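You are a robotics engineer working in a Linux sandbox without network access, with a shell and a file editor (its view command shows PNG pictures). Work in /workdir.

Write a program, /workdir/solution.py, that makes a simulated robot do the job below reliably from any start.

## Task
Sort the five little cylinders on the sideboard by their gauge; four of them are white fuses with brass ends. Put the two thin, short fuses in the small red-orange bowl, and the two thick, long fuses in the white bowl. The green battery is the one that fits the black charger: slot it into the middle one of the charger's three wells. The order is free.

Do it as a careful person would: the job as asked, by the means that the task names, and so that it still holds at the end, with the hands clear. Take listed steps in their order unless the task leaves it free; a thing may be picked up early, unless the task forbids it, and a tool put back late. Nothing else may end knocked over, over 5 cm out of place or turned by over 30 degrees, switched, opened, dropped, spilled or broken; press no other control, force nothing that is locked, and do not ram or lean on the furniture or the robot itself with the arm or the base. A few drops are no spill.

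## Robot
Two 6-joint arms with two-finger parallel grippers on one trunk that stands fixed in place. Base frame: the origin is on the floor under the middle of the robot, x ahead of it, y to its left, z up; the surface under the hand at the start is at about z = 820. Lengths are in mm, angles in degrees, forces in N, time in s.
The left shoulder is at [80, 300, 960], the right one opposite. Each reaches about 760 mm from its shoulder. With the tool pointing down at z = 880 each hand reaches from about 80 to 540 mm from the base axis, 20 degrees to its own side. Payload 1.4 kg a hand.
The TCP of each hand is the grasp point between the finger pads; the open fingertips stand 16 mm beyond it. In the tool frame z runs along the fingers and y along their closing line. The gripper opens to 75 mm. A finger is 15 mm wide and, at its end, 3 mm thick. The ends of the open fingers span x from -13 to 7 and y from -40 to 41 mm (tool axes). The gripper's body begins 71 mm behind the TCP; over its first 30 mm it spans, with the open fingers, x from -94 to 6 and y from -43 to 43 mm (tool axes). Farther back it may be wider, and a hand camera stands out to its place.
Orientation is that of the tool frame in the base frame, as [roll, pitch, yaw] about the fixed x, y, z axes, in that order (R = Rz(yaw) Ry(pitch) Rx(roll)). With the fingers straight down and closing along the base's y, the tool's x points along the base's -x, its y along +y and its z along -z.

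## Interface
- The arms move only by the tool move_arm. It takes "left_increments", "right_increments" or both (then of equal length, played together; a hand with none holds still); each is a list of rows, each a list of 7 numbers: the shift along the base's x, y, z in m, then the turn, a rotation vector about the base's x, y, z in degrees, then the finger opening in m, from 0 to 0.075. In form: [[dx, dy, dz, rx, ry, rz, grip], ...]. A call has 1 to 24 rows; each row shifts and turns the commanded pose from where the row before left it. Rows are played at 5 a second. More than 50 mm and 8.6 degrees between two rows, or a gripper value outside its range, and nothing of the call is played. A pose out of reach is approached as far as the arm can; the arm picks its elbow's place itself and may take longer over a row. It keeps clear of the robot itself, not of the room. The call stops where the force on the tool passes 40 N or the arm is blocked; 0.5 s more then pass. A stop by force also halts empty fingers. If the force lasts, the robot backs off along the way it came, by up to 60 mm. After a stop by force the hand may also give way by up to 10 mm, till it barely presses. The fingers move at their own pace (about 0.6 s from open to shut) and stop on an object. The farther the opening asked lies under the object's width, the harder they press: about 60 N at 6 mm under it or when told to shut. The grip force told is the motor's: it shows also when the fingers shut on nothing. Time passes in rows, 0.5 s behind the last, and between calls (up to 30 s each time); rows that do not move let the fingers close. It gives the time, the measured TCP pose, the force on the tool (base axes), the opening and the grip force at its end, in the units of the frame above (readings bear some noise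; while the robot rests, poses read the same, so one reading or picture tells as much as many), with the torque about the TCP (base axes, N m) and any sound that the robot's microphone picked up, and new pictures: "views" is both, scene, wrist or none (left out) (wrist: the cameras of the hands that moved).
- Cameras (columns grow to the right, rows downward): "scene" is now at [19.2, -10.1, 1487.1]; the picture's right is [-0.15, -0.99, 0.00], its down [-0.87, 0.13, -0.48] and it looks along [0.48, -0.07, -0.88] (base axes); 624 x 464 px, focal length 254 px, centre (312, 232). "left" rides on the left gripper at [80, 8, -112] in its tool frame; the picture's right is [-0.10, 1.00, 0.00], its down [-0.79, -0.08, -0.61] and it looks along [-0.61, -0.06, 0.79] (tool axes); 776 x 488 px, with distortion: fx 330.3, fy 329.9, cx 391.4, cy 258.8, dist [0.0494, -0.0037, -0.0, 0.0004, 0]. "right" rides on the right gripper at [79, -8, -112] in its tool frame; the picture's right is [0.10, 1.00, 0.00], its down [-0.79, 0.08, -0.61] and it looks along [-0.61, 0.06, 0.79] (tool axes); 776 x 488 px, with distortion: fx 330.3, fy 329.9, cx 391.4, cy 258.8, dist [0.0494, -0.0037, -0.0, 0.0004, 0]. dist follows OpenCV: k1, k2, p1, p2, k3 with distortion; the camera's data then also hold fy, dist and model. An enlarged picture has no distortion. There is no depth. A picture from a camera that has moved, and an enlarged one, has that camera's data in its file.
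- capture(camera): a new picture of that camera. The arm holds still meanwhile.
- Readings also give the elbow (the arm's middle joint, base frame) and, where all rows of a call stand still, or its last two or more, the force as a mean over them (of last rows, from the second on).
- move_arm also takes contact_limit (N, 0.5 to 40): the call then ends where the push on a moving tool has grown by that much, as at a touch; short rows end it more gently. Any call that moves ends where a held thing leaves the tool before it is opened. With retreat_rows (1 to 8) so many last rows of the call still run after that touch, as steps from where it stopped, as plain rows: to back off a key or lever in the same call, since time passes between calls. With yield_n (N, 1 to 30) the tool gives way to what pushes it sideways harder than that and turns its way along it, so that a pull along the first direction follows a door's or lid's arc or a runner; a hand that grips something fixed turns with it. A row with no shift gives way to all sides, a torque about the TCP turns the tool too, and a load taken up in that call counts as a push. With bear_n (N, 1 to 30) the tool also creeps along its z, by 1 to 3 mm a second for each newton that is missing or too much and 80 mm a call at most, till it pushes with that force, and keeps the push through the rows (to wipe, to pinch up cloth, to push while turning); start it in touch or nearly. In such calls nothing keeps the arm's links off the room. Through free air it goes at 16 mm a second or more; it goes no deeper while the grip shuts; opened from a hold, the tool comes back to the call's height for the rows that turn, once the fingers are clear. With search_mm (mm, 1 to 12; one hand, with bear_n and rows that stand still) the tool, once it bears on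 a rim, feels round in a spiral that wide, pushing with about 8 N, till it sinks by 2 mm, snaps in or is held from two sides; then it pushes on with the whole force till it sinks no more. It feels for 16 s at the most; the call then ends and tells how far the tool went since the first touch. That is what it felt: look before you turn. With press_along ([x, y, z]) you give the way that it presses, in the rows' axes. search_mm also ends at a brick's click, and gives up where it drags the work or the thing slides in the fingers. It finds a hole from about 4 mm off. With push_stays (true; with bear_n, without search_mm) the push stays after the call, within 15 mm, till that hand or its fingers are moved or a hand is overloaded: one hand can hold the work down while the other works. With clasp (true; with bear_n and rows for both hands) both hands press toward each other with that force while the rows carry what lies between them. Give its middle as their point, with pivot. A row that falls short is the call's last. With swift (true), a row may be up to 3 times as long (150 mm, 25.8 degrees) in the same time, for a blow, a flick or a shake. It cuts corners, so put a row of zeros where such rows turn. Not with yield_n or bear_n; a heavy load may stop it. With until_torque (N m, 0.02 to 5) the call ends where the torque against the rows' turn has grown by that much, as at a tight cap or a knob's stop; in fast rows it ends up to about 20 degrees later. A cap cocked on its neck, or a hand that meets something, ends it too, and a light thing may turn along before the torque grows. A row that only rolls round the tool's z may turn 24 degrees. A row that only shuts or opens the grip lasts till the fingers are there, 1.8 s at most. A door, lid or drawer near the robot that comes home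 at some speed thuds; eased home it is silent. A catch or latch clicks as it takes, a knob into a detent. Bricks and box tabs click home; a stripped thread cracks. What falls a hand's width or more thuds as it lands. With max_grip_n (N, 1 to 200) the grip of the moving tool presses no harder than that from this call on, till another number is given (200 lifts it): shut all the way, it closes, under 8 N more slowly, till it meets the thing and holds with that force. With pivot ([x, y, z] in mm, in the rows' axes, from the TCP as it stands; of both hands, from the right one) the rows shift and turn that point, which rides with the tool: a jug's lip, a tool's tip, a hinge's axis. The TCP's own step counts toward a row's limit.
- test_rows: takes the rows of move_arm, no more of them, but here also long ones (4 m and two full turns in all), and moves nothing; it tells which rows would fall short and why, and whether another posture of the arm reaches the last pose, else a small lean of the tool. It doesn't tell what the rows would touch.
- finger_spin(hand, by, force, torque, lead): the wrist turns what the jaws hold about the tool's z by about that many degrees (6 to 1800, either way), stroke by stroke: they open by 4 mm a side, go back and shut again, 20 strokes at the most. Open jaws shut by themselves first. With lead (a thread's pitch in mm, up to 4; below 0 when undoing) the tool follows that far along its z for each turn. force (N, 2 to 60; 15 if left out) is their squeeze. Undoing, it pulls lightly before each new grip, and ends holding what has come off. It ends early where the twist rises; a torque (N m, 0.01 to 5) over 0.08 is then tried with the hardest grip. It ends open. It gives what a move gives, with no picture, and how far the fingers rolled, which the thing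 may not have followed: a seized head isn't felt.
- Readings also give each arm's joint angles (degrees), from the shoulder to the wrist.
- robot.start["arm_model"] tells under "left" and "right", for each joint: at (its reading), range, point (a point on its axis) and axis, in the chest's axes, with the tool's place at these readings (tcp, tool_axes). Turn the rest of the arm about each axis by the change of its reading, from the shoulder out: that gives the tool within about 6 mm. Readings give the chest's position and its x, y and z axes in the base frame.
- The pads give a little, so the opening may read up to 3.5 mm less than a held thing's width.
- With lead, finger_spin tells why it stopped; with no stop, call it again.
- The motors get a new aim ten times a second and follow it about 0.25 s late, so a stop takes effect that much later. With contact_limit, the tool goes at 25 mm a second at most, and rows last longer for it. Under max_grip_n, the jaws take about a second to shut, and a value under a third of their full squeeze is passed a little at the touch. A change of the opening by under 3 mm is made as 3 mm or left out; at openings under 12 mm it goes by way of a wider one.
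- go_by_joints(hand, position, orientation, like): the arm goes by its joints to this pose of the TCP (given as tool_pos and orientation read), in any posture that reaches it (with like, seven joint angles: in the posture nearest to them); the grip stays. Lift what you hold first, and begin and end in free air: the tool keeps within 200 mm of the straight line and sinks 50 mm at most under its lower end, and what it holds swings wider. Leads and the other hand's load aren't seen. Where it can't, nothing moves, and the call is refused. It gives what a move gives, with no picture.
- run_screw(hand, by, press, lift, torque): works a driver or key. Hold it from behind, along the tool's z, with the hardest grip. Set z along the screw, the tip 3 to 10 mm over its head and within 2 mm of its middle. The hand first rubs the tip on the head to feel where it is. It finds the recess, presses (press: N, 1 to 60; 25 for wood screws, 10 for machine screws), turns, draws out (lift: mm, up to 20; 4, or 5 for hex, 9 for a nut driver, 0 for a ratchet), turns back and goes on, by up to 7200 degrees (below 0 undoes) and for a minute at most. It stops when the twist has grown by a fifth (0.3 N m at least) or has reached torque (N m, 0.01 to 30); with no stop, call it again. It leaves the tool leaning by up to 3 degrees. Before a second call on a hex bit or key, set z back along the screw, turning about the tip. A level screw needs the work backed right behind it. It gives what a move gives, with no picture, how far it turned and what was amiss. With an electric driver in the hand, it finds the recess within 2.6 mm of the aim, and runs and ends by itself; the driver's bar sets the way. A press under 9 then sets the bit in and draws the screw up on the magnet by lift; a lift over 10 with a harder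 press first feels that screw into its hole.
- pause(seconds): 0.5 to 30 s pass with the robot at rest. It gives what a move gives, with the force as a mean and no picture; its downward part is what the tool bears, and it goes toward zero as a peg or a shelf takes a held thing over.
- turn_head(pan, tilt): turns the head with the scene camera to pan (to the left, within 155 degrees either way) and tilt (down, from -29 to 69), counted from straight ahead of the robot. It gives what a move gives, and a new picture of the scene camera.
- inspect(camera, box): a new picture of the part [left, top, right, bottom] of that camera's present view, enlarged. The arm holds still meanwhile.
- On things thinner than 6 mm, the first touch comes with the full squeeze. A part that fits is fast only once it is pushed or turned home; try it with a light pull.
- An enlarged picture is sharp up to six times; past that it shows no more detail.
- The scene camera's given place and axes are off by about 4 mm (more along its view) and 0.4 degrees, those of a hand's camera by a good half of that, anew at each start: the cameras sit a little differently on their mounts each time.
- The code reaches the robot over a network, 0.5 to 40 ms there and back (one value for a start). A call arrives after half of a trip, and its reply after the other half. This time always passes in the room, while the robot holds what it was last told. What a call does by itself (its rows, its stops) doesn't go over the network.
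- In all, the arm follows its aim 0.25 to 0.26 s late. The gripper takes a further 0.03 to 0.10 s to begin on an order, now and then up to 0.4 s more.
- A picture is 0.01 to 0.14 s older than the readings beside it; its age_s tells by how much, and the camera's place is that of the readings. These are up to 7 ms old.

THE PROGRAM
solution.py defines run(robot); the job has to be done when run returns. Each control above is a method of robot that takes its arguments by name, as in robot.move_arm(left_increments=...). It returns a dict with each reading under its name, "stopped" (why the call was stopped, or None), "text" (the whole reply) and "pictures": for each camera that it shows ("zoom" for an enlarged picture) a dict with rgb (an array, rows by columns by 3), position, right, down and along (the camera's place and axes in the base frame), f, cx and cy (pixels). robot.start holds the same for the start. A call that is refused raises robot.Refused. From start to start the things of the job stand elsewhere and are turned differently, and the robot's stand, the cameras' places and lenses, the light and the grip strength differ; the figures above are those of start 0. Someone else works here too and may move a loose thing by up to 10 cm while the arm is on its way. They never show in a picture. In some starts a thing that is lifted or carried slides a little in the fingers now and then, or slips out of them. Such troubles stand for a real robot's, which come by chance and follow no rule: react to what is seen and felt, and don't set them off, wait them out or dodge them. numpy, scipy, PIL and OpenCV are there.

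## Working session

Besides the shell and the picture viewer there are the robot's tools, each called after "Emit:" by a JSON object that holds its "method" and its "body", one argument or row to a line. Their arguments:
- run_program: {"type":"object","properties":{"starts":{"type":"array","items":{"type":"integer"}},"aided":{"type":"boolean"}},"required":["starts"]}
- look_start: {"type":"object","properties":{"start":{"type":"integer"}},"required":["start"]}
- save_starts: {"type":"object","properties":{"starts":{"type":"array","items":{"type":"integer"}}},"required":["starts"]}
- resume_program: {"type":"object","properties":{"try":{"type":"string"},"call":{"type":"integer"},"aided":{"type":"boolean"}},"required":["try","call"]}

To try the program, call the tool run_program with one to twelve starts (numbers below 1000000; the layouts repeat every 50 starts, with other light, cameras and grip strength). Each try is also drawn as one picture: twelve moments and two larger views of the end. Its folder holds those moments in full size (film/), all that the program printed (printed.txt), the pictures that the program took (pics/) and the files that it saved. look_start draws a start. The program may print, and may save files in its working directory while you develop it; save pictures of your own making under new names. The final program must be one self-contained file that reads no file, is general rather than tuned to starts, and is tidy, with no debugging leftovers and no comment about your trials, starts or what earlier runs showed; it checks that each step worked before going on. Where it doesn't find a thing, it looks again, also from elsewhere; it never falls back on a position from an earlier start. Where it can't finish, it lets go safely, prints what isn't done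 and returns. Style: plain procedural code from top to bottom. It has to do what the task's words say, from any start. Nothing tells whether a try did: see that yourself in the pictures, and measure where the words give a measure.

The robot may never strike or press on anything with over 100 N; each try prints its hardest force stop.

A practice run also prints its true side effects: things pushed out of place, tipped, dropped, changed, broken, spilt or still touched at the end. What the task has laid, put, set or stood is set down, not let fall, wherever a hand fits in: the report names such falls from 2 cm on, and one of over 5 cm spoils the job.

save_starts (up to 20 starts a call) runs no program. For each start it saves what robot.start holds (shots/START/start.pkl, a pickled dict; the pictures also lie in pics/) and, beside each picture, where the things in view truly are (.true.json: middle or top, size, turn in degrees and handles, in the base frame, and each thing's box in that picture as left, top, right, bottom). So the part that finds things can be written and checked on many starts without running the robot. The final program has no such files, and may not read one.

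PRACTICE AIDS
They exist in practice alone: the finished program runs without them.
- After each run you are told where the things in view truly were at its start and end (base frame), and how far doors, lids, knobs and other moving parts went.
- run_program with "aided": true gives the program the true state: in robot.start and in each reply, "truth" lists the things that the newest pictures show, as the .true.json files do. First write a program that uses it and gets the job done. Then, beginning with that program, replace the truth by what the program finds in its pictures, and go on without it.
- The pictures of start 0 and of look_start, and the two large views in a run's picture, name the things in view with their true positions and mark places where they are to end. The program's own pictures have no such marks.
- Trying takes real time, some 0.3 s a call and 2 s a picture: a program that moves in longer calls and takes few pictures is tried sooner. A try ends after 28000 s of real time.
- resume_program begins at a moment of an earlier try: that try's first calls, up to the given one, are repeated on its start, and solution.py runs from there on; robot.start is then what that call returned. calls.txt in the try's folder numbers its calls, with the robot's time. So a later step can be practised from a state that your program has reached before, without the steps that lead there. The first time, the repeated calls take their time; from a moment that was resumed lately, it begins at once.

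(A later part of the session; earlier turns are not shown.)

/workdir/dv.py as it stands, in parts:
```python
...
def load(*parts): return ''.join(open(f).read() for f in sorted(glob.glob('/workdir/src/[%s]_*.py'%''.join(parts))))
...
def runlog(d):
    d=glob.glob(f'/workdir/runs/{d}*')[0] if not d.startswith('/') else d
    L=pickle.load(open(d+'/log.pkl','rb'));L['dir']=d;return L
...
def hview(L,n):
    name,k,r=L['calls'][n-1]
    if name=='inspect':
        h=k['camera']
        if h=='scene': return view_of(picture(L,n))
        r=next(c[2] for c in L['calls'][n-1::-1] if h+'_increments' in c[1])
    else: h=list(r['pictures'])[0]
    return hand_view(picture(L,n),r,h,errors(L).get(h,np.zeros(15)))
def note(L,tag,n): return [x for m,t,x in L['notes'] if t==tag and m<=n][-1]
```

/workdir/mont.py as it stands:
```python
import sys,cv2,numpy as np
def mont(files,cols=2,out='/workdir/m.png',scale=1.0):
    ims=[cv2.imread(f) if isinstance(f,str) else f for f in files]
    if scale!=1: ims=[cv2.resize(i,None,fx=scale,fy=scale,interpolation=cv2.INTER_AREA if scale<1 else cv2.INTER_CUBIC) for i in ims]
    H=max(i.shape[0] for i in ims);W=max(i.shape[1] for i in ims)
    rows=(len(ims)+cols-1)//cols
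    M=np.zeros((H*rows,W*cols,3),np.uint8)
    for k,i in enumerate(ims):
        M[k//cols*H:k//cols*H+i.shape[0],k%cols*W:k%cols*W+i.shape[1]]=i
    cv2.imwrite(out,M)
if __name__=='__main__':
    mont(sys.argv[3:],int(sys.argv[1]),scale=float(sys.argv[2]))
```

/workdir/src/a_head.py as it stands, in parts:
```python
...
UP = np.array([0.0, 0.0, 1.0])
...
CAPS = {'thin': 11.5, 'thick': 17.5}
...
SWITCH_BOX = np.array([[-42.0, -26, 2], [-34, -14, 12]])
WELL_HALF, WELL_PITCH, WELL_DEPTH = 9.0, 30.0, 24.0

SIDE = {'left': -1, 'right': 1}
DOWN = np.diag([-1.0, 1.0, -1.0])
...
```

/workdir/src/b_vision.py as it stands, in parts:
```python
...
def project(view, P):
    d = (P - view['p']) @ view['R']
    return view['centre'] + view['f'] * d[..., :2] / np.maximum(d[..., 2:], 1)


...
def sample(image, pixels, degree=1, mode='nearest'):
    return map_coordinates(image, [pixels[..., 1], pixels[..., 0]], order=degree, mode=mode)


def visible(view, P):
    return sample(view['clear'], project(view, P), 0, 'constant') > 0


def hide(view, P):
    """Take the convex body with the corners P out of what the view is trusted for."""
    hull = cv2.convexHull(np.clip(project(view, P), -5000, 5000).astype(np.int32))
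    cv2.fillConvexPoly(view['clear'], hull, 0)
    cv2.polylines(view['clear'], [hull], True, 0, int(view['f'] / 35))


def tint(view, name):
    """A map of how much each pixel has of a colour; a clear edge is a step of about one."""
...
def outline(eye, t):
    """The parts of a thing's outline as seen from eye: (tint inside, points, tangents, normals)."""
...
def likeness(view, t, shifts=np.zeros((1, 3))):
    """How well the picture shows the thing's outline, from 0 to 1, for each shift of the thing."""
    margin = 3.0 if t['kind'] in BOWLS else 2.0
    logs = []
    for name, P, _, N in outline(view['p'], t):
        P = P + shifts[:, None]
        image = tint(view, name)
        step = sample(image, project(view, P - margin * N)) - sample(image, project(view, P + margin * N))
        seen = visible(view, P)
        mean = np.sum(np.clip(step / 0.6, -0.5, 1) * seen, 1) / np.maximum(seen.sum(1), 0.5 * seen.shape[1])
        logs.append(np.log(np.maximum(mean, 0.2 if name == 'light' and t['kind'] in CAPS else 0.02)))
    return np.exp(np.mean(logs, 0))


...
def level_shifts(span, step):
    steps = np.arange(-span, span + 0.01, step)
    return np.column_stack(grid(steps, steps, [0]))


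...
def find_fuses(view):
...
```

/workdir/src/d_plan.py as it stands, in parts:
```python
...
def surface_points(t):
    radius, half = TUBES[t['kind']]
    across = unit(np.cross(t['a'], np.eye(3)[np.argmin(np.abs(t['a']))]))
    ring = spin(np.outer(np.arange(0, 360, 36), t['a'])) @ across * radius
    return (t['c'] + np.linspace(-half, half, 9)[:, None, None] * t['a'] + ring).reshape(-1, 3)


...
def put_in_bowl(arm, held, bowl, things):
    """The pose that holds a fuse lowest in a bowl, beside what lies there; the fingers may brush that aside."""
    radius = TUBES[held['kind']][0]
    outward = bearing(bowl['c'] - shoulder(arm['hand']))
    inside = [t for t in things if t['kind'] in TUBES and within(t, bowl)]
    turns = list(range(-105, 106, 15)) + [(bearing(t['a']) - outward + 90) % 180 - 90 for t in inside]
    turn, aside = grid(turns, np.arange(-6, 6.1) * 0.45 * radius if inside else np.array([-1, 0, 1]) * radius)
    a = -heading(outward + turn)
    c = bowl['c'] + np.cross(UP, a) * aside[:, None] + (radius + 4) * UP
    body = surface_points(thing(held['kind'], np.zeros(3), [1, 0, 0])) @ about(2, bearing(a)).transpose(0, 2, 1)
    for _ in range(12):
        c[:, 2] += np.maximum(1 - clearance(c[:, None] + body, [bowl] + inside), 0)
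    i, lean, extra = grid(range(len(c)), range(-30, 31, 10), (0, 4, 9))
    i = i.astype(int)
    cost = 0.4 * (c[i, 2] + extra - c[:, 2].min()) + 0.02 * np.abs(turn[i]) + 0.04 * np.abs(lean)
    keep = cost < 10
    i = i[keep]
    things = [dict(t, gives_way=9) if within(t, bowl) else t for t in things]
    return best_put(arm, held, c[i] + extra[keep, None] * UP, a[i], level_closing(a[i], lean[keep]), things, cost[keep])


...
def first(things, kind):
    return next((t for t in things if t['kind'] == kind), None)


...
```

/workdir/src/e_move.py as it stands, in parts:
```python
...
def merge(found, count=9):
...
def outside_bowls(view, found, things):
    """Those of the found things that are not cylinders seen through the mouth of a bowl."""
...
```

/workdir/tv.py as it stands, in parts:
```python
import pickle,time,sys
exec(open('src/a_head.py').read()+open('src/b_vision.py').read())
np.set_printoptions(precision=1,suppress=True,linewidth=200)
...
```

View /workdir/m.png

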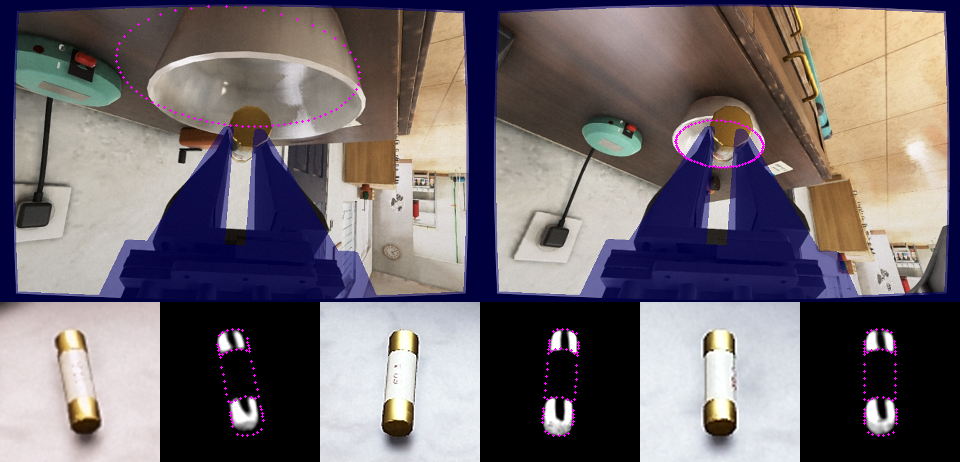

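```bash
cd /workdir && cat > z5.py <<'E'
from dv import *
import dv,re
cv2.setNumThreads(1)
G=find_fuses.__globals__
_confirm=G['confirm'];G['confirm']=lambda v,g,f,l:_confirm(v,g,f,0.3)
part=int(sys.argv[1]);rows=[]
for d in sorted(glob.glob('runs/02[123]_start*'))[part::2]:
    L=runlog('/workdir/'+d);out=open(d+'/out.txt').read()
    known=[t for m,tag,x in L['notes'] if tag=='survey' for t in x[0]]+[x[0] for m,tag,x in L['notes'] if tag=='again']
    S=[(m,x[0]) for m,tag,x in L['notes'] if tag=='survey']
    for m,things in S[::2]:
        for n in (m-2,m-1,m):
            if L['calls'][n-1][0]!='inspect': continue
            for var in (0,1):
                v=hview(L,n)
                if var: v['tints']['brass']=cv2.morphologyEx(tint(v,'brass'),cv2.MORPH_CLOSE,cv2.getStructuringElement(cv2.MORPH_ELLIPSE,(7,7)))
                f=merge(outside_bowls(v,find_fuses(v),things))
                for t in f:
                    ok=any(u['kind']==t['kind'] and np.linalg.norm(u['c']-t['c'])<14 for u in known)
                    rows.append((var,ok,round(float(t['score']),2),d[5:],n,t['kind'],t['c'].round()))
pickle.dump(rows,open(f'z5_{part}.pkl','wb'))
E
(python3 z5.py 0 & python3 z5.py 1; wait); python3 - <<'E'
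import pickle,numpy as np
R=pickle.load(open('/workdir/z5_0.pkl','rb'))+pickle.load(open('/workdir/z5_1.pkl','rb'))
for var in (0,1):
    s=sorted(r[2] for r in R if r[0]==var and r[1]);print(var,len(s),s[:28])
    print('  false',[r[2:] for r in sorted(R,key=lambda r:-r[2]) if r[0]==var and not r[1]][:6])
E
```

```text
0 313 [0.42, 0.42, 0.42, 0.42, 0.43, 0.43, 0.44, 0.5, 0.51, 0.51, 0.52, 0.53, 0.55, 0.57, 0.57, 0.58, 0.58, 0.58, 0.61, 0.61, 0.61, 0.62, 0.63, 0.64, 0.67, 0.67, 0.67, 0.67]
  false [(0.48, '023_start110', 194, 'thick', array([569., 331., 830.])), (0.47, '023_start110', 151, 'thick', array([569., 331., 830.])), (0.47, '023_start110', 239, 'thick', array([569., 331., 830.])), (0.47, '023_start110', 269, 'thick', array([569., 331., 830.])), (0.47, '023_start110', 313, 'thick', array([569., 331., 830.])), (0.38, '023_start110', 103, 'thin', array([ 722., -243.,  827.]))]
1 313 [0.45, 0.45, 0.46, 0.46, 0.46, 0.46, 0.47, 0.52, 0.52, 0.52, 0.52, 0.54, 0.54, 0.57, 0.58, 0.58, 0.59, 0.59, 0.62, 0.62, 0.62, 0.63, 0.63, 0.65, 0.67, 0.67, 0.67, 0.67]
  false [(0.49, '023_start110', 151, 'thick', array([569., 331., 830.])), (0.49, '023_start110', 194, 'thick', array([569., 331., 830.])), (0.49, '023_start110', 239, 'thick', array([569., 331., 830.])), (0.49, '023_start110', 313, 'thick', array([569., 331., 830.])), (0.48, '023_start110', 269, 'thick', array([569., 331., 830.])), (0.38, '023_start116', 8, 'thin', array([ 642., -260.,  827.]))]
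```

```bash
cd /workdir && cat > z6.py <<'E'
from dv import *
def score(view,t,shifts,mi,mo,absol=False):
    logs=[]
    for name,P,_,N in outline(view['p'],t):
        P=P+shifts[:,None];im=tint(view,name)
        step=sample(im,project(view,P-mi*N))-sample(im,project(view,P+mo*N))
        seen=visible(view,P)
        logs.append(np.log(np.maximum(np.sum(np.clip(step/.6,-.5,1)*seen,1)/np.maximum(seen.sum(1),.5*seen.shape[1]),.02)))
    return np.exp(np.mean(logs,0))
rows=[];sh=level_shifts(20,2.5)
for d in sorted(glob.glob('runs/0[12][0-9]_start*')):
    if not os.path.exists(d+'/log.pkl') or int(d[5:8])<18: continue
    L=runlog('/workdir/'+d);out=open(d+'/out.txt').read().split('\n')
    for n,tag,x in L['notes']:
        nxt=[l for l in out if l.split()[:1]==[str(n)] and 'white' in l and ('find_again' in l)]
        if tag=='inhand' and nxt:
            b=first(note(L,'survey',n)[0],'white');v=hview(L,n);hide(v,surface_points(x[0]))
            e=v['p']-b['c']-65*UP;el=np.degrees(np.arcsin(e[2]/np.linalg.norm(e)))
            r=[score(v,b,sh,*m) for m in ((3,3),(1.5,3),(1.5,5))]
            far=[score(v,b,np.array([s for s in level_shifts(90,6) if np.linalg.norm(s)>40]),*m).max() for m in ((3,3),(1.5,3),(1.5,5))]
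            rows.append((round(r[0].max(),2),d[5:],n,'el %.0f'%el,np.array([s.max() for s in r]).round(2).tolist(),np.array(far).round(2).tolist(),sh[r[2].argmax()][:2]))
for r in sorted(rows,key=lambda r:r[0])[:12]: print(*r[1:])
print(len(rows),np.max([r[5] for r in rows],0),np.median([r[4] for r in rows],0))
E
python3 z6.py
```

```text
Traceback (most recent call last):
  File "/workdir/z6.py", line 18, in <module>
    e=v['p']-b['c']-65*UP;el=np.degrees(np.arcsin(e[2]/np.linalg.norm(e)))
             ~^^^^^
TypeError: 'NoneType' object is not subscriptable
```

```bash
cd /workdir && python3 - <<'E'
def sub(p,a,b):
    s=open(p).read();assert s.count(a)==1,(p,a);open(p,'w').write(s.replace(a,b))
sub('src/b_vision.py','''        step = sample(image, project(view, P - margin * N)) - sample(image, project(view, P + margin * N))
        seen = visible(view, P)
        mean = np.sum(np.clip(step / 0.6, -0.5, 1) * seen, 1) / np.maximum(seen.sum(1), 0.5 * seen.shape[1])
        logs.append(np.log(np.maximum(mean, 0.2 if name == 'light' and t['kind'] in CAPS else 0.02)))
''','''        inner, outer = (sample(image, project(view, P + way * margin * N)) for way in (-1, 1))
        seen = visible(view, P)
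        mean = np.sum(np.clip((inner - outer) / 0.6, -0.5, 1) * seen, 1) / np.maximum(seen.sum(1), 0.5 * len(N))
        least = 0.02
        if name == 'light' and t['kind'] in CAPS:  # a white body has no outline against glare
            least = 0.2 + 0.4 * np.mean(inner > WHITE, 1)
        logs.append(np.log(np.maximum(mean, least)))
''')
sub('src/a_head.py','''WELL_HALF, WELL_PITCH, WELL_DEPTH = 9.0, 30.0, 24.0
''','''WELL_HALF, WELL_PITCH, WELL_DEPTH = 9.0, 30.0, 24.0
WHITE = 8.1  # the tint 'light' of a well lit white
''')
sub('z5.py','for var in (0,1):','for var in (0,):')
sub('z6.py',"b=first(note(L,'survey',n)[0],'white');","b=[first(y[0],'white') for m,t,y in L['notes'] if t=='survey' and m<=n and first(y[0],'white')];\n            if not b: continue\n            b=b[-1];")
E
python3 -c "print(2.718281828**(8.1/1.5)-60)"; (python3 z5.py 0 & python3 z5.py 1; wait); python3 - <<'E'
import pickle,numpy as np
R=pickle.load(open('/workdir/z5_0.pkl','rb'))+pickle.load(open('/workdir/z5_1.pkl','rb'))
s=sorted(r[2] for r in R if r[1]);print(len(s),s[:28])
print('  false',[r[2:] for r in sorted(R,key=lambda r:-r[2]) if not r[1]][:9])
E
python3 z6.py
```

```text
161.4064160022829
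313 [0.57, 0.58, 0.59, 0.59, 0.59, 0.59, 0.6, 0.6, 0.61, 0.62, 0.62, 0.62, 0.64, 0.67, 0.67, 0.67, 0.67, 0.67, 0.67, 0.7, 0.71, 0.71, 0.72, 0.72, 0.73, 0.74, 0.74, 0.74]
  false [(0.48, '023_start110', 194, 'thick', array([569., 331., 830.])), (0.47, '023_start110', 151, 'thick', array([569., 331., 830.])), (0.47, '023_start110', 239, 'thick', array([569., 331., 830.])), (0.47, '023_start110', 269, 'thick', array([569., 331., 830.])), (0.47, '023_start110', 313, 'thick', array([569., 331., 830.])), (0.42, '023_start110', 367, 'thick', array([571., 336., 830.])), (0.4, '023_start110', 420, 'thin', array([608., 327., 827.])), (0.38, '021_start48', 126, 'thin', array([ 675., -302.,  827.])), (0.38, '021_start48', 191, 'thin', array([ 674., -302.,  827.]))]
023_start107 200 el 21 [0.15, 0.14, 0.17] [0.23, 0.21, 0.25] [ -2.5 -15. ]
023_start107 232 el 23 [0.16, 0.15, 0.18] [0.23, 0.19, 0.25] [  5.  -17.5]
018_start59 205 el 21 [0.2, 0.19, 0.24] [0.16, 0.12, 0.17] [15.   7.5]
021_start48 210 el 41 [0.4, 0.45, 0.78] [0.22, 0.19, 0.24] [2.5 5. ]
022_start104 214 el 21 [0.57, 0.52, 0.7] [0.17, 0.15, 0.21] [-7.5  2.5]
021_start44 246 el 39 [0.59, 0.45, 0.48] [0.26, 0.21, 0.28] [-10.    7.5]
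023_start154 213 el 22 [0.6, 0.61, 0.83] [0.11, 0.1, 0.14] [-2.5  7.5]
022_start94 204 el 38 [0.62, 0.42, 0.42] [0.24, 0.21, 0.3] [-17.5   7.5]
022_start119 223 el 16 [0.64, 0.62, 0.73] [0.15, 0.13, 0.19] [-7.5  2.5]
023_start151 206 el 38 [0.69, 0.46, 0.47] [0.2, 0.18, 0.24] [-5.  5.]
022_start105 59 el 52 [0.7, 0.7, 0.71] [0.22, 0.18, 0.29] [-2.5  0. ]
018_start62 111 el 51 [0.71, 0.6, 0.6] [0.22, 0.2, 0.28] [-7.5  7.5]
58 [0.3 0.3 0.5] [0.8 0.6 0.7]
```

```bash
cd /workdir && python3 - <<'E'
def sub(p,a,b):
    s=open(p).read();assert s.count(a)==1,(p,a);open(p,'w').write(s.replace(a,b))
sub('src/d_plan.py','''    keep = cost < 10
    i = i[keep]
''','''    keep = cost < 10
    i = i[keep]
    if bowl['kind'] == 'white':  # a hand that leans far sees its rim only against the pale wall
        cost += max(np.degrees(np.arcsin(-held['a'][2])) - 37, 0)
''')
E
(python3 lay.py 0 15 > l0.txt & python3 lay.py 15 30 > l1.txt; wait); cat l0.txt l1.txt | sed -E 's/thin:[^ ]* //g; s/batt.*//; s/\[.*\]//' | paste - - -; ./mk.sh; cp -r src src_024
```

```text
0  thic:rR15/5 thic:l10/0 	1  thic:rR35/22 thic:l20/11 	2  thic:l35/1 thic:l25/1 
3  thic:rR20/8 thic:l30/1 	4  thic:l40/10 thic:l15/0 	5  thic:rR50/21 thic:l10/0 
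6  thic:l40/11 thic:l10/0 	7  thic:rR25/5 thic:l35/2 	8  thic:rR35/6 thic:l20/1 
9  thic:rR15/6 thic:l10/0 	10  thic:l35/2 thic:l25/1 	11  thic:l35/6 thic:l25/1 
12  thic:l35/10 thic:l10/0 	13  thic:rR45/6 thic:l10/0 	14  thic:rR30/6 thic:l10/0 
15  thic:rR40/6 thic:l35/1 	16  thic:rR35/7 thic:l10/0 	17  thic:rR20/5 thic:l10/0 
18  thic:rR20/5 thic:l10/0 	19  thic:rR35/6 thic:l10/0 	20  thic:rR10/4 thic:l10/0 
21  thic:l20/1 thic:l25/1 	22  thic:l35/2 thic:l10/0 	23  thic:l30/1 thic:l10/5 
24  thic:r35/1 thic:r35/3 	25  thic:rR15/5 thic:l10/0 	26  thic:l15/0 thic:l10/0 
27  thic:rR35/17 thic:l25/10 	28  thic:l35/1 thic:l10/0 	29  thic:l35/4 thic:l10/1 
1680 solution.py
```

Emit:
{"method": "run_program", "body": {
  "starts": [157,160,153,169,144,149,148,124]
}}

```text
start 157: the program ran to its end; ended at 492 s after 288 calls; force stops 0; side effects: none; picture: runs/024_start157/film.png
truly, at the start (base frame, mm): 30 A cartridge fuse middle [580.0, -259.0, 827.0], turned -12.0 degrees; salsa bowl middle [481.0, -378.0, 842.0], turned -137.0 degrees; 30 A cartridge fuse middle [421.0, 44.0, 827.0], turned -23.0 degrees; 60 A cartridge fuse middle [557.0, -187.0, 830.0], turned -70.0 degrees; soup bowl middle [478.0, 201.0, 852.0], turned 48.0 degrees; 60 A cartridge fuse middle [517.0, -59.0, 830.0], turned 104.0 degrees; rechargeable battery middle [431.0, -151.0, 845.0], turned 30.0 degrees; charger well 2 top [650.0, -80.0, 832.0], turned -90.0 degrees; key card middle [490.0, 430.0, 821.0], turned 102.0 degrees; games drawer middle [546.0, -190.0, 713.0], slid to 0.0 (shut 0.0, open 312.0); sideboard top drawer middle [537.0, 317.0, 652.0], slid to 0.0 (shut 0.0, open 312.0); vaporiser switch middle [624.0, 140.0, 832.0], slid to -0.0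 (shut 0.0, open 8.0); charger switch middle [612.0, -100.0, 863.0], slid to 0.0 (shut 0.0, open 14.0); dynamo torch middle [697.0, 381.0, 840.0], turned -100.0 degrees; mosquito vaporiser middle [680.0, 140.0, 835.0], turned -90.0 degrees; battery charger middle [640.0, -80.0, 838.0], turned -90.0 degrees
truly, at the end (base frame, mm): 30 A cartridge fuse middle [483.0, -366.0, 834.0], turned -100.0 degrees; salsa bowl middle [481.0, -378.0, 842.0], turned -137.0 degrees; 30 A cartridge fuse middle [477.0, -385.0, 834.0], turned -103.0 degrees; 60 A cartridge fuse middle [482.0, 217.0, 843.0], turned -100.0 degrees; soup bowl middle [478.0, 200.0, 852.0], turned 48.0 degrees; 60 A cartridge fuse middle [479.0, 197.0, 839.0], turned 80.0 degrees; rechargeable battery middle [652.0, -80.0, 857.0], turned 47.0 degrees; charger well 2 top [650.0, -80.0, 832.0], turned -90.0 degrees; key card middle [490.0, 430.0, 821.0], turned 102.0 degrees; safe key 1 middle [509.0, -676.0, 970.0], slid to -0.0 (shut 0.0, open 2.0); safe key 4 middle [509.0, -676.0, 938.0], slid to -0.0 (shut 0.0, open 2.0); safe key 7 middle [509.0, -676.0, 906.0], slid to -0.0 (shut 0.0, open 2.0); safe key C middle [509.0, -676.0, 874.0], slid to -0.0 (shut 0.0, open 2.0); safe key 8 middle [509.0, -710.0, 906.0], slid to -0.0 (shut 0.0, open 2.0); safe key 0 middle [509.0, -710.0, 874.0], slid to -0.0 (shut 0.0, open 2.0); torch switch middle [656.0, 388.0, 866.0], slid to 0.0 (shut 0.0, open 14.0)
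truly, parts that move: games drawer slides from 0 (shut) to 312 (open) mm: 0 at the start, 0 to 0 on the way, 0 at the end; sideboard top drawer slides from 0 (shut) to 312 (open) mm: 0 at the start, 0 to 0 on the way, 0 at the end; vaporiser switch slides from 0 (shut) to 8 (open) mm: -0 at the start, -0 to -0 on the way, -0 at the end; charger switch slides from 0 (shut) to 14 (open) mm: 0 at the start, 0 to 0 on the way, 0 at the end; router switch slides from 0 (shut) to 14 (open) mm: 14 at the start, 14 to 14 on the way, 14 at the end; torch switch slides from 0 (shut) to 14 (open) mm: 0 at the start, 0 to 0 on the way, 0 at the end; safe key 1 slides from 0 (shut) to 2 (open) mm: -0 at the start, -0 to -0 on the way, -0 at the end; safe key 4 slides from 0 (shut) to 2 (open) mm: -0 at the start, -0 to -0 on the way, -0 at the end
Setback: the white bowl is not where it was.
Done: both thin fuses in the red bowl.
Done: both thick fuses in the white bowl.
Done: the battery in the charger's middle well.

start 160: the program ran to its end; ended at 443 s after 260 calls; force stops 0; side effects: none; picture: runs/024_start160/film.png
truly, at the start (base frame, mm): 30 A cartridge fuse middle [510.0, -32.0, 827.0], turned -82.0 degrees; salsa bowl middle [519.0, -246.0, 842.0], turned -8.0 degrees; 30 A cartridge fuse middle [651.0, 135.0, 827.0], turned -90.0 degrees; 60 A cartridge fuse middle [580.0, -6.0, 830.0], turned 31.0 degrees; soup bowl middle [558.0, 328.0, 852.0], turned 30.0 degrees; 60 A cartridge fuse middle [570.0, 82.0, 830.0], turned -100.0 degrees; rechargeable battery middle [501.0, 4.0, 845.0], turned -146.0 degrees; charger well 2 top [700.0, 20.0, 832.0], turned -90.0 degrees; key card middle [540.0, 530.0, 821.0], turned 102.0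 degrees; vaporiser switch middle [674.0, 240.0, 832.0], slid to -0.0 (shut 0.0, open 8.0); safe key C middle [559.0, -576.0, 874.0], slid to -0.0 (shut 0.0, open 2.0); sideboard top drawer middle [587.0, 417.0, 652.0], slid to 0.0 (shut 0.0, open 312.0); games drawer middle [596.0, -90.0, 713.0], slid to 0.0 (shut 0.0, open 312.0); mosquito vaporiser middle [730.0, 240.0, 835.0], turned -90.0 degrees; torch switch middle [706.0, 488.0, 866.0], slid to 0.0 (shut 0.0, open 14.0); router middle [780.0, -280.0, 905.0], turned -90.0 degrees
truly, at the end (base frame, mm): 30 A cartridge fuse middle [515.0, -242.0, 834.0], turned -79.0 degrees; salsa bowl middle [519.0, -246.0, 842.0], turned -8.0 degrees; 30 A cartridge fuse middle [520.0, -260.0, 834.0], turned -85.0 degrees; 60 A cartridge fuse middle [556.0, 311.0, 843.0], turned 93.0 degrees; soup bowl middle [558.0, 328.0, 852.0], turned 30.0 degrees; 60 A cartridge fuse middle [556.0, 332.0, 839.0], turned -88.0 degrees; rechargeable battery middle [699.0, 20.0, 857.0], turned -136.0 degrees; charger well 2 top [700.0, 20.0, 832.0], turned -90.0 degrees; safe key 1 middle [559.0, -576.0, 970.0], slid to -0.0 (shut 0.0, open 2.0); safe key 4 middle [559.0, -576.0, 938.0], slid to -0.0 (shut 0.0, open 2.0); key card middle [540.0, 530.0, 821.0], turned 102.0 degrees; safe key 7 middle [559.0, -576.0, 906.0], slid to -0.0 (shut 0.0, open 2.0); safe key 2 middle [559.0, -610.0, 970.0], slid to -0.0 (shut 0.0, open 2.0); safe key C middle [559.0, -576.0, 874.0], slid to -0.0 (shut 0.0, open 2.0); safe key 5 middle [559.0, -610.0, 938.0], slid to -0.0 (shut 0.0, open 2.0); safe key 8 middle [559.0, -610.0, 906.0], slid to -0.0 (shut 0.0, open 2.0)
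truly, parts that move: vaporiser switch slides from 0 (shut) to 8 (open) mm: -0 at the start, -0 to -0 on the way, -0 at the end; safe key C slides from 0 (shut) to 2 (open) mm: -0 at the start, -0 to -0 on the way, -0 at the end; sideboard top drawer slides from 0 (shut) to 312 (open) mm: 0 at the start, 0 to 0 on the way, 0 at the end; games drawer slides from 0 (shut) to 312 (open) mm: 0 at the start, 0 to 0 on the way, 0 at the end; torch switch slides from 0 (shut) to 14 (open) mm: 0 at the start, 0 to 0 on the way, 0 at the end; safe door turns from 0 (shut) to 100 (open) degrees: 0 at the start, 0 to 0 on the way, 0 at the end; charger switch slides from 0 (shut) to 14 (open) mm: 0 at the start, 0 to 0 on the way, 0 at the end; bedding drawer slides from 0 (shut) to 312 (open) mm: 0 at the start, 0 to 0 on the way, 0 at the end
Done: both thin fuses in the red bowl.
Done: both thick fuses in the white bowl.
Done: the battery in the charger's middle well.

start 153: the program ran to its end; ended at 554 s after 358 calls; force stops 0; side effects: none; picture: runs/024_start153/film.png
truly, at the start (base frame, mm): 30 A cartridge fuse middle [631.0, -281.0, 827.0], turned 90.0 degrees; salsa bowl middle [604.0, -436.0, 842.0], turned -159.0 degrees; 30 A cartridge fuse middle [600.0, -74.0, 827.0], turned -134.0 degrees; 60 A cartridge fuse middle [546.0, -198.0, 830.0], turned 4.0 degrees; soup bowl middle [561.0, 277.0, 852.0], turned -160.0 degrees; 60 A cartridge fuse middle [606.0, 90.0, 830.0], turned -107.0 degrees; rechargeable battery middle [583.0, -200.0, 845.0], turned -60.0 degrees; charger well 2 top [700.0, -80.0, 832.0], turned -90.0 degrees; key card middle [540.0, 430.0, 821.0], turned 102.0 degrees; games drawer middle [596.0,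 -190.0, 713.0], slid to 0.0 (shut 0.0, open 312.0); sideboard top drawer middle [587.0, 317.0, 652.0], slid to 0.0 (shut 0.0, open 312.0); vaporiser switch middle [674.0, 140.0, 832.0], slid to -0.0 (shut 0.0, open 8.0); charger switch middle [662.0, -100.0, 863.0], slid to 0.0 (shut 0.0, open 14.0); dynamo torch middle [747.0, 381.0, 840.0], turned -100.0 degrees; mosquito vaporiser middle [730.0, 140.0, 835.0], turned -90.0 degrees; battery charger middle [690.0, -80.0, 838.0], turned -90.0 degrees
truly, at the end (base frame, mm): 30 A cartridge fuse middle [600.0, -448.0, 834.0], turned -103.0 degrees; salsa bowl middle [604.0, -436.0, 842.0], turned -159.0 degrees; 30 A cartridge fuse middle [607.0, -435.0, 834.0], turned -103.0 degrees; 60 A cartridge fuse middle [556.0, 263.0, 842.0], turned -91.0 degrees; soup bowl middle [561.0, 277.0, 852.0], turned -160.0 degrees; 60 A cartridge fuse middle [562.0, 284.0, 840.0], turned -92.0 degrees; rechargeable battery middle [694.0, -81.0, 857.0], turned -55.0 degrees; charger well 2 top [694.0, -82.0, 832.0], turned -90.0 degrees; key card middle [540.0, 430.0, 821.0], turned 102.0 degrees; safe key 1 middle [559.0, -676.0, 970.0], slid to -0.0 (shut 0.0, open 2.0); safe key 4 middle [559.0, -676.0, 938.0], slid to -0.0 (shut 0.0, open 2.0); safe key 7 middle [559.0, -676.0, 906.0], slid to -0.0 (shut 0.0, open 2.0); safe key C middle [559.0, -676.0, 874.0], slid to -0.0 (shut 0.0, open 2.0); safe key 2 middle [559.0, -710.0, 970.0], slid to -0.0 (shut 0.0, open 2.0)
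truly, parts that move: games drawer slides from 0 (shut) to 312 (open) mm: 0 at the start, 0 to 0 on the way, 0 at the end; sideboard top drawer slides from 0 (shut) to 312 (open) mm: 0 at the start, 0 to 0 on the way, 0 at the end; vaporiser switch slides from 0 (shut) to 8 (open) mm: -0 at the start, -0 to -0 on the way, -0 at the end; charger switch slides from 0 (shut) to 14 (open) mm: 0 at the start, 0 to 0 on the way, 0 at the end; safe key 1 slides from 0 (shut) to 2 (open) mm: -0 at the start, -0 to -0 on the way, -0 at the end; safe key 2 slides from 0 (shut) to 2 (open) mm: -0 at the start, -0 to -0 on the way, -0 at the end; safe key 4 slides from 0 (shut) to 2 (open) mm: -0 at the start, -0 to -0 on the way, -0 at the end; torch crank turns from 0 (shut) to 360 (open) degrees: -0 at the start, -0 to -0 on the way, -0 at the end
Setback: the thick fuse is not where it was.
Done: both thin fuses in the red bowl.
Done: both thick fuses in the white bowl.
Done: the battery in the charger's middle well.

start 169: the program ran to its end; ended at 470 s after 287 calls; force stops 0; side effects: none; picture: runs/024_start169/film.png
truly, at the start (base frame, mm): 30 A cartridge fuse middle [538.0, -87.0, 827.0], turned -80.0 degrees; salsa bowl middle [567.0, -229.0, 842.0], turned -128.0 degrees; 30 A cartridge fuse middle [584.0, 53.0, 827.0], turned 155.0 degrees; 60 A cartridge fuse middle [598.0, -24.0, 830.0], turned -71.0 degrees; soup bowl middle [544.0, 390.0, 852.0], turned -137.0 degrees; 60 A cartridge fuse middle [471.0, 130.0, 830.0], turned -140.0 degrees; rechargeable battery middle [492.0, 1.0, 845.0], turned 46.0 degrees; charger well 2 top [700.0, 20.0, 832.0], turned -90.0 degrees; key card middle [540.0, 530.0, 821.0], turned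 102.0 degrees; vaporiser switch middle [674.0, 240.0, 832.0], slid to -0.0 (shut 0.0, open 8.0); sideboard top drawer middle [587.0, 417.0, 652.0], slid to 0.0 (shut 0.0, open 312.0); games drawer middle [596.0, -90.0, 713.0], slid to 0.0 (shut 0.0, open 312.0); mosquito vaporiser middle [730.0, 240.0, 835.0], turned -90.0 degrees; torch switch middle [706.0, 488.0, 866.0], slid to 0.0 (shut 0.0, open 14.0); router middle [780.0, -280.0, 905.0], turned -90.0 degrees; safe door middle [570.0, -640.0, 942.0], turned to 0.0 degrees (shut 0.0, open 100.0)
truly, at the end (base frame, mm): 30 A cartridge fuse middle [565.0, -216.0, 834.0], turned -80.0 degrees; salsa bowl middle [567.0, -229.0, 842.0], turned -128.0 degrees; 30 A cartridge fuse middle [569.0, -241.0, 834.0], turned 94.0 degrees; 60 A cartridge fuse middle [538.0, 407.0, 843.0], turned -79.0 degrees; soup bowl middle [543.0, 390.0, 852.0], turned -137.0 degrees; 60 A cartridge fuse middle [544.0, 385.0, 840.0], turned -76.0 degrees; rechargeable battery middle [700.0, 22.0, 857.0], turned 56.0 degrees; charger well 2 top [700.0, 20.0, 832.0], turned -90.0 degrees; safe key 1 middle [559.0, -576.0, 970.0], slid to -0.0 (shut 0.0, open 2.0); key card middle [540.0, 530.0, 821.0], turned 102.0 degrees; safe key 4 middle [559.0, -576.0, 938.0], slid to -0.0 (shut 0.0, open 2.0); safe key 7 middle [559.0, -576.0, 906.0], slid to -0.0 (shut 0.0, open 2.0); safe key 2 middle [559.0, -610.0, 970.0], slid to -0.0 (shut 0.0, open 2.0); safe key C middle [559.0, -576.0, 874.0], slid to -0.0 (shut 0.0, open 2.0); safe key 5 middle [559.0, -610.0, 938.0], slid to -0.0 (shut 0.0, open 2.0); safe key 3 middle [559.0, -644.0, 970.0], slid to -0.0 (shut 0.0, open 2.0)
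truly, parts that move: vaporiser switch slides from 0 (shut) to 8 (open) mm: -0 at the start, -0 to -0 on the way, -0 at the end; sideboard top drawer slides from 0 (shut) to 312 (open) mm: 0 at the start, 0 to 0 on the way, 0 at the end; games drawer slides from 0 (shut) to 312 (open) mm: 0 at the start, 0 to 0 on the way, 0 at the end; torch switch slides from 0 (shut) to 14 (open) mm: 0 at the start, 0 to 0 on the way, 0 at the end; safe door turns from 0 (shut) to 100 (open) degrees: 0 at the start, 0 to 0 on the way, 0 at the end; charger switch slides from 0 (shut) to 14 (open) mm: 0 at the start, 0 to 0 on the way, 0 at the end; bedding drawer slides from 0 (shut) to 312 (open) mm: 0 at the start, 0 to 0 on the way, 0 at the end; safe key C slides from 0 (shut) to 2 (open) mm: -0 at the start, -0 to -0 on the way, -0 at the end
Setback: the thin fuse is not where it was.
Done: both thin fuses in the red bowl.
Done: both thick fuses in the white bowl.
Done: the battery in the charger's middle well.

start 144: the program ran to its end; ended at 477 s after 307 calls; force stops 0; side effects: none; picture: runs/024_start144/film.png
truly, at the start (base frame, mm): 30 A cartridge fuse middle [483.0, -233.0, 827.0], turned 152.0 degrees; salsa bowl middle [612.0, -275.0, 842.0], turned 15.0 degrees; 30 A cartridge fuse middle [500.0, -13.0, 827.0], turned 87.0 degrees; 60 A cartridge fuse middle [610.0, -45.0, 830.0], turned 23.0 degrees; soup bowl middle [551.0, 184.0, 852.0], turned 166.0 degrees; 60 A cartridge fuse middle [610.0, 53.0, 830.0], turned -150.0 degrees; rechargeable battery middle [619.0, -115.0, 845.0], turned 159.0 degrees; charger well 2 top [700.0, -30.0, 832.0], turned -90.0 degrees; key card middle [540.0, 480.0, 821.0], turned 102.0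 degrees; vaporiser switch middle [674.0, 190.0, 832.0], slid to -0.0 (shut 0.0, open 8.0); games drawer middle [596.0, -140.0, 713.0], slid to 0.0 (shut 0.0, open 312.0); sideboard top drawer middle [587.0, 367.0, 652.0], slid to 0.0 (shut 0.0, open 312.0); mosquito vaporiser middle [730.0, 190.0, 835.0], turned -90.0 degrees; charger switch middle [662.0, -50.0, 863.0], slid to 0.0 (shut 0.0, open 14.0); router middle [780.0, -330.0, 905.0], turned -90.0 degrees; dynamo torch middle [747.0, 431.0, 840.0], turned -100.0 degrees
truly, at the end (base frame, mm): 30 A cartridge fuse middle [610.0, -282.0, 834.0], turned 90.0 degrees; salsa bowl middle [612.0, -275.0, 842.0], turned 15.0 degrees; 30 A cartridge fuse middle [611.0, -262.0, 834.0], turned 97.0 degrees; 60 A cartridge fuse middle [538.0, 187.0, 839.0], turned 71.0 degrees; soup bowl middle [540.0, 189.0, 852.0], turned 166.0 degrees; 60 A cartridge fuse middle [545.0, 207.0, 844.0], turned -106.0 degrees; rechargeable battery middle [692.0, -31.0, 857.0], turned 163.0 degrees; charger well 2 top [693.0, -31.0, 832.0], turned -90.0 degrees; key card middle [540.0, 480.0, 821.0], turned 102.0 degrees; safe key 1 middle [559.0, -626.0, 970.0], slid to -0.0 (shut 0.0, open 2.0); safe key 4 middle [559.0, -626.0, 938.0], slid to -0.0 (shut 0.0, open 2.0); safe key 7 middle [559.0, -626.0, 906.0], slid to -0.0 (shut 0.0, open 2.0); safe key C middle [559.0, -626.0, 874.0], slid to -0.0 (shut 0.0, open 2.0); safe key 2 middle [559.0, -660.0, 970.0], slid to -0.0 (shut 0.0, open 2.0); safe key 5 middle [559.0, -660.0, 938.0], slid to -0.0 (shut 0.0, open 2.0); safe key 8 middle [559.0, -660.0, 906.0], slid to -0.0 (shut 0.0, open 2.0)
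truly, parts that move: vaporiser switch slides from 0 (shut) to 8 (open) mm: -0 at the start, -0 to -0 on the way, -0 at the end; games drawer slides from 0 (shut) to 312 (open) mm: 0 at the start, 0 to 0 on the way, 0 at the end; sideboard top drawer slides from 0 (shut) to 312 (open) mm: 0 at the start, 0 to 0 on the way, 0 at the end; charger switch slides from 0 (shut) to 14 (open) mm: 0 at the start, 0 to 0 on the way, 0 at the end; router switch slides from 0 (shut) to 14 (open) mm: 14 at the start, 14 to 14 on the way, 14 at the end; safe door turns from 0 (shut) to 100 (open) degrees: 0 at the start, 0 to 0 on the way, 0 at the end; safe key 3 slides from 0 (shut) to 2 (open) mm: -0 at the start, -0 to -0 on the way, -0 at the end; safe key 1 slides from 0 (shut) to 2 (open) mm: -0 at the start, -0 to -0 on the way, -0 at the end
Setback: the thick fuse is not where it was.
Done: both thin fuses in the red bowl.
Done: both thick fuses in the white bowl.
Done: the battery in the charger's middle well.

start 149: the program ran to its end; ended at 485 s after 303 calls; force stops 0; side effects: none; picture: runs/024_start149/film.png
truly, at the start (base frame, mm): 30 A cartridge fuse middle [503.0, 3.0, 827.0], turned -101.0 degrees; salsa bowl middle [492.0, -289.0, 842.0], turned 143.0 degrees; 30 A cartridge fuse middle [518.0, -53.0, 827.0], turned -59.0 degrees; 60 A cartridge fuse middle [612.0, -156.0, 830.0], turned -32.0 degrees; soup bowl middle [478.0, 344.0, 852.0], turned -23.0 degrees; 60 A cartridge fuse middle [605.0, 131.0, 830.0], turned 167.0 degrees; rechargeable battery middle [466.0, -158.0, 845.0], turned 108.0 degrees; charger well 2 top [650.0, 20.0, 832.0], turned -90.0 degrees; safe key C middle [509.0, -576.0, 874.0], slid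 to -0.0 (shut 0.0, open 2.0); key card middle [490.0, 530.0, 821.0], turned 102.0 degrees; games drawer middle [546.0, -90.0, 713.0], slid to 0.0 (shut 0.0, open 312.0); router middle [730.0, -280.0, 905.0], turned -90.0 degrees; router switch middle [727.0, -330.0, 869.0], slid to 14.0 (shut 0.0, open 14.0); sideboard top drawer middle [537.0, 417.0, 652.0], slid to 0.0 (shut 0.0, open 312.0); safe door middle [520.0, -640.0, 942.0], turned to 0.0 degrees (shut 0.0, open 100.0); charger switch middle [612.0, 0.0, 863.0], slid to 0.0 (shut 0.0, open 14.0)
truly, at the end (base frame, mm): 30 A cartridge fuse middle [493.0, -301.0, 834.0], turned -91.0 degrees; salsa bowl middle [492.0, -289.0, 842.0], turned 143.0 degrees; 30 A cartridge fuse middle [490.0, -286.0, 834.0], turned 90.0 degrees; 60 A cartridge fuse middle [474.0, 362.0, 844.0], turned 95.0 degrees; soup bowl middle [478.0, 344.0, 852.0], turned -23.0 degrees; 60 A cartridge fuse middle [479.0, 342.0, 839.0], turned -85.0 degrees; rechargeable battery middle [649.0, 21.0, 857.0], turned 129.0 degrees; charger well 2 top [649.0, 21.0, 832.0], turned -90.0 degrees; safe key 1 middle [509.0, -576.0, 970.0], slid to -0.0 (shut 0.0, open 2.0); safe key 4 middle [509.0, -576.0, 938.0], slid to -0.0 (shut 0.0, open 2.0); key card middle [490.0, 530.0, 821.0], turned 102.0 degrees; safe key 7 middle [509.0, -576.0, 906.0], slid to -0.0 (shut 0.0, open 2.0); safe key 2 middle [509.0, -610.0, 970.0], slid to -0.0 (shut 0.0, open 2.0); safe key C middle [509.0, -576.0, 874.0], slid to -0.0 (shut 0.0, open 2.0); safe key 5 middle [509.0, -610.0, 938.0], slid to -0.0 (shut 0.0, open 2.0); safe key 8 middle [509.0, -610.0, 906.0], slid to -0.0 (shut 0.0, open 2.0)
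truly, parts that move: safe key C slides from 0 (shut) to 2 (open) mm: -0 at the start, -0 to -0 on the way, -0 at the end; games drawer slides from 0 (shut) to 312 (open) mm: 0 at the start, 0 to 0 on the way, 0 at the end; router switch slides from 0 (shut) to 14 (open) mm: 14 at the start, 14 to 14 on the way, 14 at the end; sideboard top drawer slides from 0 (shut) to 312 (open) mm: 0 at the start, 0 to 0 on the way, 0 at the end; safe door turns from 0 (shut) to 100 (open) degrees: 0 at the start, 0 to 0 on the way, 0 at the end; charger switch slides from 0 (shut) to 14 (open) mm: 0 at the start, 0 to 0 on the way, 0 at the end; bedding drawer slides from 0 (shut) to 312 (open) mm: 0 at the start, 0 to 0 on the way, 0 at the end; vaporiser switch slides from 0 (shut) to 8 (open) mm: -0 at the start, -0 to -0 on the way, -0 at the end
Setback: the thin fuse is not where it was.
Done: both thin fuses in the red bowl.
Done: both thick fuses in the white bowl.
Done: the battery in the charger's middle well.

start 148: the program ran to its end; ended at 388 s after 226 calls; force stops 0; side effects: none; picture: runs/024_start148/film.png
truly, at the start (base frame, mm): 30 A cartridge fuse middle [448.0, -45.0, 827.0], turned -92.0 degrees; salsa bowl middle [486.0, -310.0, 842.0], turned 171.0 degrees; 30 A cartridge fuse middle [437.0, -103.0, 827.0], turned -71.0 degrees; 60 A cartridge fuse middle [553.0, -145.0, 830.0], turned 94.0 degrees; soup bowl middle [467.0, 180.0, 852.0], turned -98.0 degrees; 60 A cartridge fuse middle [572.0, 76.0, 830.0], turned 92.0 degrees; rechargeable battery middle [457.0, -210.0, 845.0], turned -14.0 degrees; charger well 2 top [650.0, -30.0, 832.0], turned -90.0 degrees; key card middle [490.0, 480.0, 821.0], turned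 102.0 degrees; vaporiser switch middle [624.0, 190.0, 832.0], slid to -0.0 (shut 0.0, open 8.0); games drawer middle [546.0, -140.0, 713.0], slid to 0.0 (shut 0.0, open 312.0); sideboard top drawer middle [537.0, 367.0, 652.0], slid to 0.0 (shut 0.0, open 312.0); mosquito vaporiser middle [680.0, 190.0, 835.0], turned -90.0 degrees; router middle [730.0, -330.0, 905.0], turned -90.0 degrees; charger switch middle [612.0, -50.0, 863.0], slid to 0.0 (shut 0.0, open 14.0); battery charger middle [640.0, -30.0, 838.0], turned -90.0 degrees
truly, at the end (base frame, mm): 30 A cartridge fuse middle [485.0, -324.0, 834.0], turned -93.0 degrees; salsa bowl middle [486.0, -310.0, 842.0], turned 171.0 degrees; 30 A cartridge fuse middle [485.0, -297.0, 834.0], turned -90.0 degrees; 60 A cartridge fuse middle [467.0, 200.0, 844.0], turned 85.0 degrees; soup bowl middle [468.0, 182.0, 852.0], turned -99.0 degrees; 60 A cartridge fuse middle [468.0, 180.0, 839.0], turned 80.0 degrees; rechargeable battery middle [651.0, -29.0, 857.0], turned 9.0 degrees; charger well 2 top [650.0, -30.0, 832.0], turned -90.0 degrees; key card middle [490.0, 480.0, 821.0], turned 102.0 degrees; safe key 1 middle [509.0, -626.0, 970.0], slid to -0.0 (shut 0.0, open 2.0); safe key 4 middle [509.0, -626.0, 938.0], slid to -0.0 (shut 0.0, open 2.0); safe key 7 middle [509.0, -626.0, 906.0], slid to -0.0 (shut 0.0, open 2.0); safe key C middle [509.0, -626.0, 874.0], slid to -0.0 (shut 0.0, open 2.0); safe key 2 middle [509.0, -660.0, 970.0], slid to -0.0 (shut 0.0, open 2.0); safe key 5 middle [509.0, -660.0, 938.0], slid to -0.0 (shut 0.0, open 2.0); safe key 8 middle [509.0, -660.0, 906.0], slid to -0.0 (shut 0.0, open 2.0)
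truly, parts that move: vaporiser switch slides from 0 (shut) to 8 (open) mm: -0 at the start, -0 to -0 on the way, -0 at the end; games drawer slides from 0 (shut) to 312 (open) mm: 0 at the start, 0 to 0 on the way, 0 at the end; sideboard top drawer slides from 0 (shut) to 312 (open) mm: 0 at the start, 0 to 0 on the way, 0 at the end; charger switch slides from 0 (shut) to 14 (open) mm: 0 at the start, 0 to 0 on the way, -0 at the end; safe door turns from 0 (shut) to 100 (open) degrees: 0 at the start, 0 to 0 on the way, 0 at the end; bedding drawer slides from 0 (shut) to 312 (open) mm: 0 at the start, 0 to 0 on the way, 0 at the end; torch switch slides from 0 (shut) to 14 (open) mm: 0 at the start, 0 to 0 on the way, 0 at the end; safe key 1 slides from 0 (shut) to 2 (open) mm: -0 at the start, -0 to -0 on the way, -0 at the end
Done: both thin fuses in the red bowl.
Done: both thick fuses in the white bowl.
Done: the battery in the charger's middle well.

start 124: the program ran to its end; ended at 385 s after 222 calls; force stops 0; side effects: none; picture: runs/024_start124/film.png
truly, at the start (base frame, mm): 30 A cartridge fuse middle [388.0, -182.0, 827.0], turned 99.0 degrees; salsa bowl middle [409.0, -286.0, 842.0], turned 71.0 degrees; 30 A cartridge fuse middle [442.0, -5.0, 827.0], turned 164.0 degrees; 60 A cartridge fuse middle [515.0, -154.0, 830.0], turned -26.0 degrees; soup bowl middle [457.0, 169.0, 852.0], turned -82.0 degrees; 60 A cartridge fuse middle [515.0, -40.0, 830.0], turned -10.0 degrees; rechargeable battery middle [373.0, -35.0, 845.0], turned -128.0 degrees; charger well 2 top [600.0, -30.0, 832.0], turned -90.0 degrees; key card middle [440.0, 480.0, 821.0], turned 102.0 degrees; games drawer middle [496.0, -140.0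, 713.0], slid to 0.0 (shut 0.0, open 312.0); sideboard top drawer middle [487.0, 367.0, 652.0], slid to 0.0 (shut 0.0, open 312.0); mosquito vaporiser middle [630.0, 190.0, 835.0], turned -90.0 degrees; router middle [680.0, -330.0, 905.0], turned -90.0 degrees; dynamo torch middle [647.0, 431.0, 840.0], turned -100.0 degrees; charger switch middle [562.0, -50.0, 863.0], slid to 0.0 (shut 0.0, open 14.0); battery charger middle [590.0, -30.0, 838.0], turned -90.0 degrees
truly, at the end (base frame, mm): 30 A cartridge fuse middle [409.0, -272.0, 834.0], turned 92.0 degrees; salsa bowl middle [409.0, -286.0, 842.0], turned 71.0 degrees; 30 A cartridge fuse middle [407.0, -295.0, 834.0], turned 88.0 degrees; 60 A cartridge fuse middle [450.0, 173.0, 840.0], turned -39.0 degrees; soup bowl middle [457.0, 169.0, 852.0], turned -82.0 degrees; 60 A cartridge fuse middle [466.0, 161.0, 842.0], turned -38.0 degrees; rechargeable battery middle [599.0, -29.0, 857.0], turned -113.0 degrees; charger well 2 top [600.0, -30.0, 832.0], turned -90.0 degrees; key card middle [440.0, 480.0, 821.0], turned 102.0 degrees; safe key 1 middle [459.0, -626.0, 970.0], slid to -0.0 (shut 0.0, open 2.0); safe key 4 middle [459.0, -626.0, 938.0], slid to -0.0 (shut 0.0, open 2.0); safe key 7 middle [459.0, -626.0, 906.0], slid to -0.0 (shut 0.0, open 2.0); safe key 5 middle [459.0, -660.0, 938.0], slid to -0.0 (shut 0.0, open 2.0); safe key 8 middle [459.0, -660.0, 906.0], slid to -0.0 (shut 0.0, open 2.0); safe door middle [470.0, -690.0, 942.0], turned to 0.0 degrees (shut 0.0, open 100.0); safe key 9 middle [459.0, -694.0, 906.0], slid to -0.0 (shut 0.0, open 2.0)
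truly, parts that move: games drawer slides from 0 (shut) to 312 (open) mm: 0 at the start, 0 to 0 on the way, 0 at the end; sideboard top drawer slides from 0 (shut) to 312 (open) mm: 0 at the start, 0 to 0 on the way, 0 at the end; charger switch slides from 0 (shut) to 14 (open) mm: 0 at the start, 0 to 0 on the way, 0 at the end; safe door turns from 0 (shut) to 100 (open) degrees: 0 at the start, 0 to 0 on the way, 0 at the end; bedding drawer slides from 0 (shut) to 312 (open) mm: 0 at the start, 0 to 0 on the way, 0 at the end; torch switch slides from 0 (shut) to 14 (open) mm: 0 at the start, 0 to 0 on the way, 0 at the end; vaporiser switch slides from 0 (shut) to 8 (open) mm: -0 at the start, -0 to -0 on the way, -0 at the end; safe key 1 slides from 0 (shut) to 2 (open) mm: -0 at the start, -0 to -0 on the way, -0 at the end
Done: both thin fuses in the red bowl.
Done: both thick fuses in the white bowl.
Done: the battery in the charger's middle well.
```

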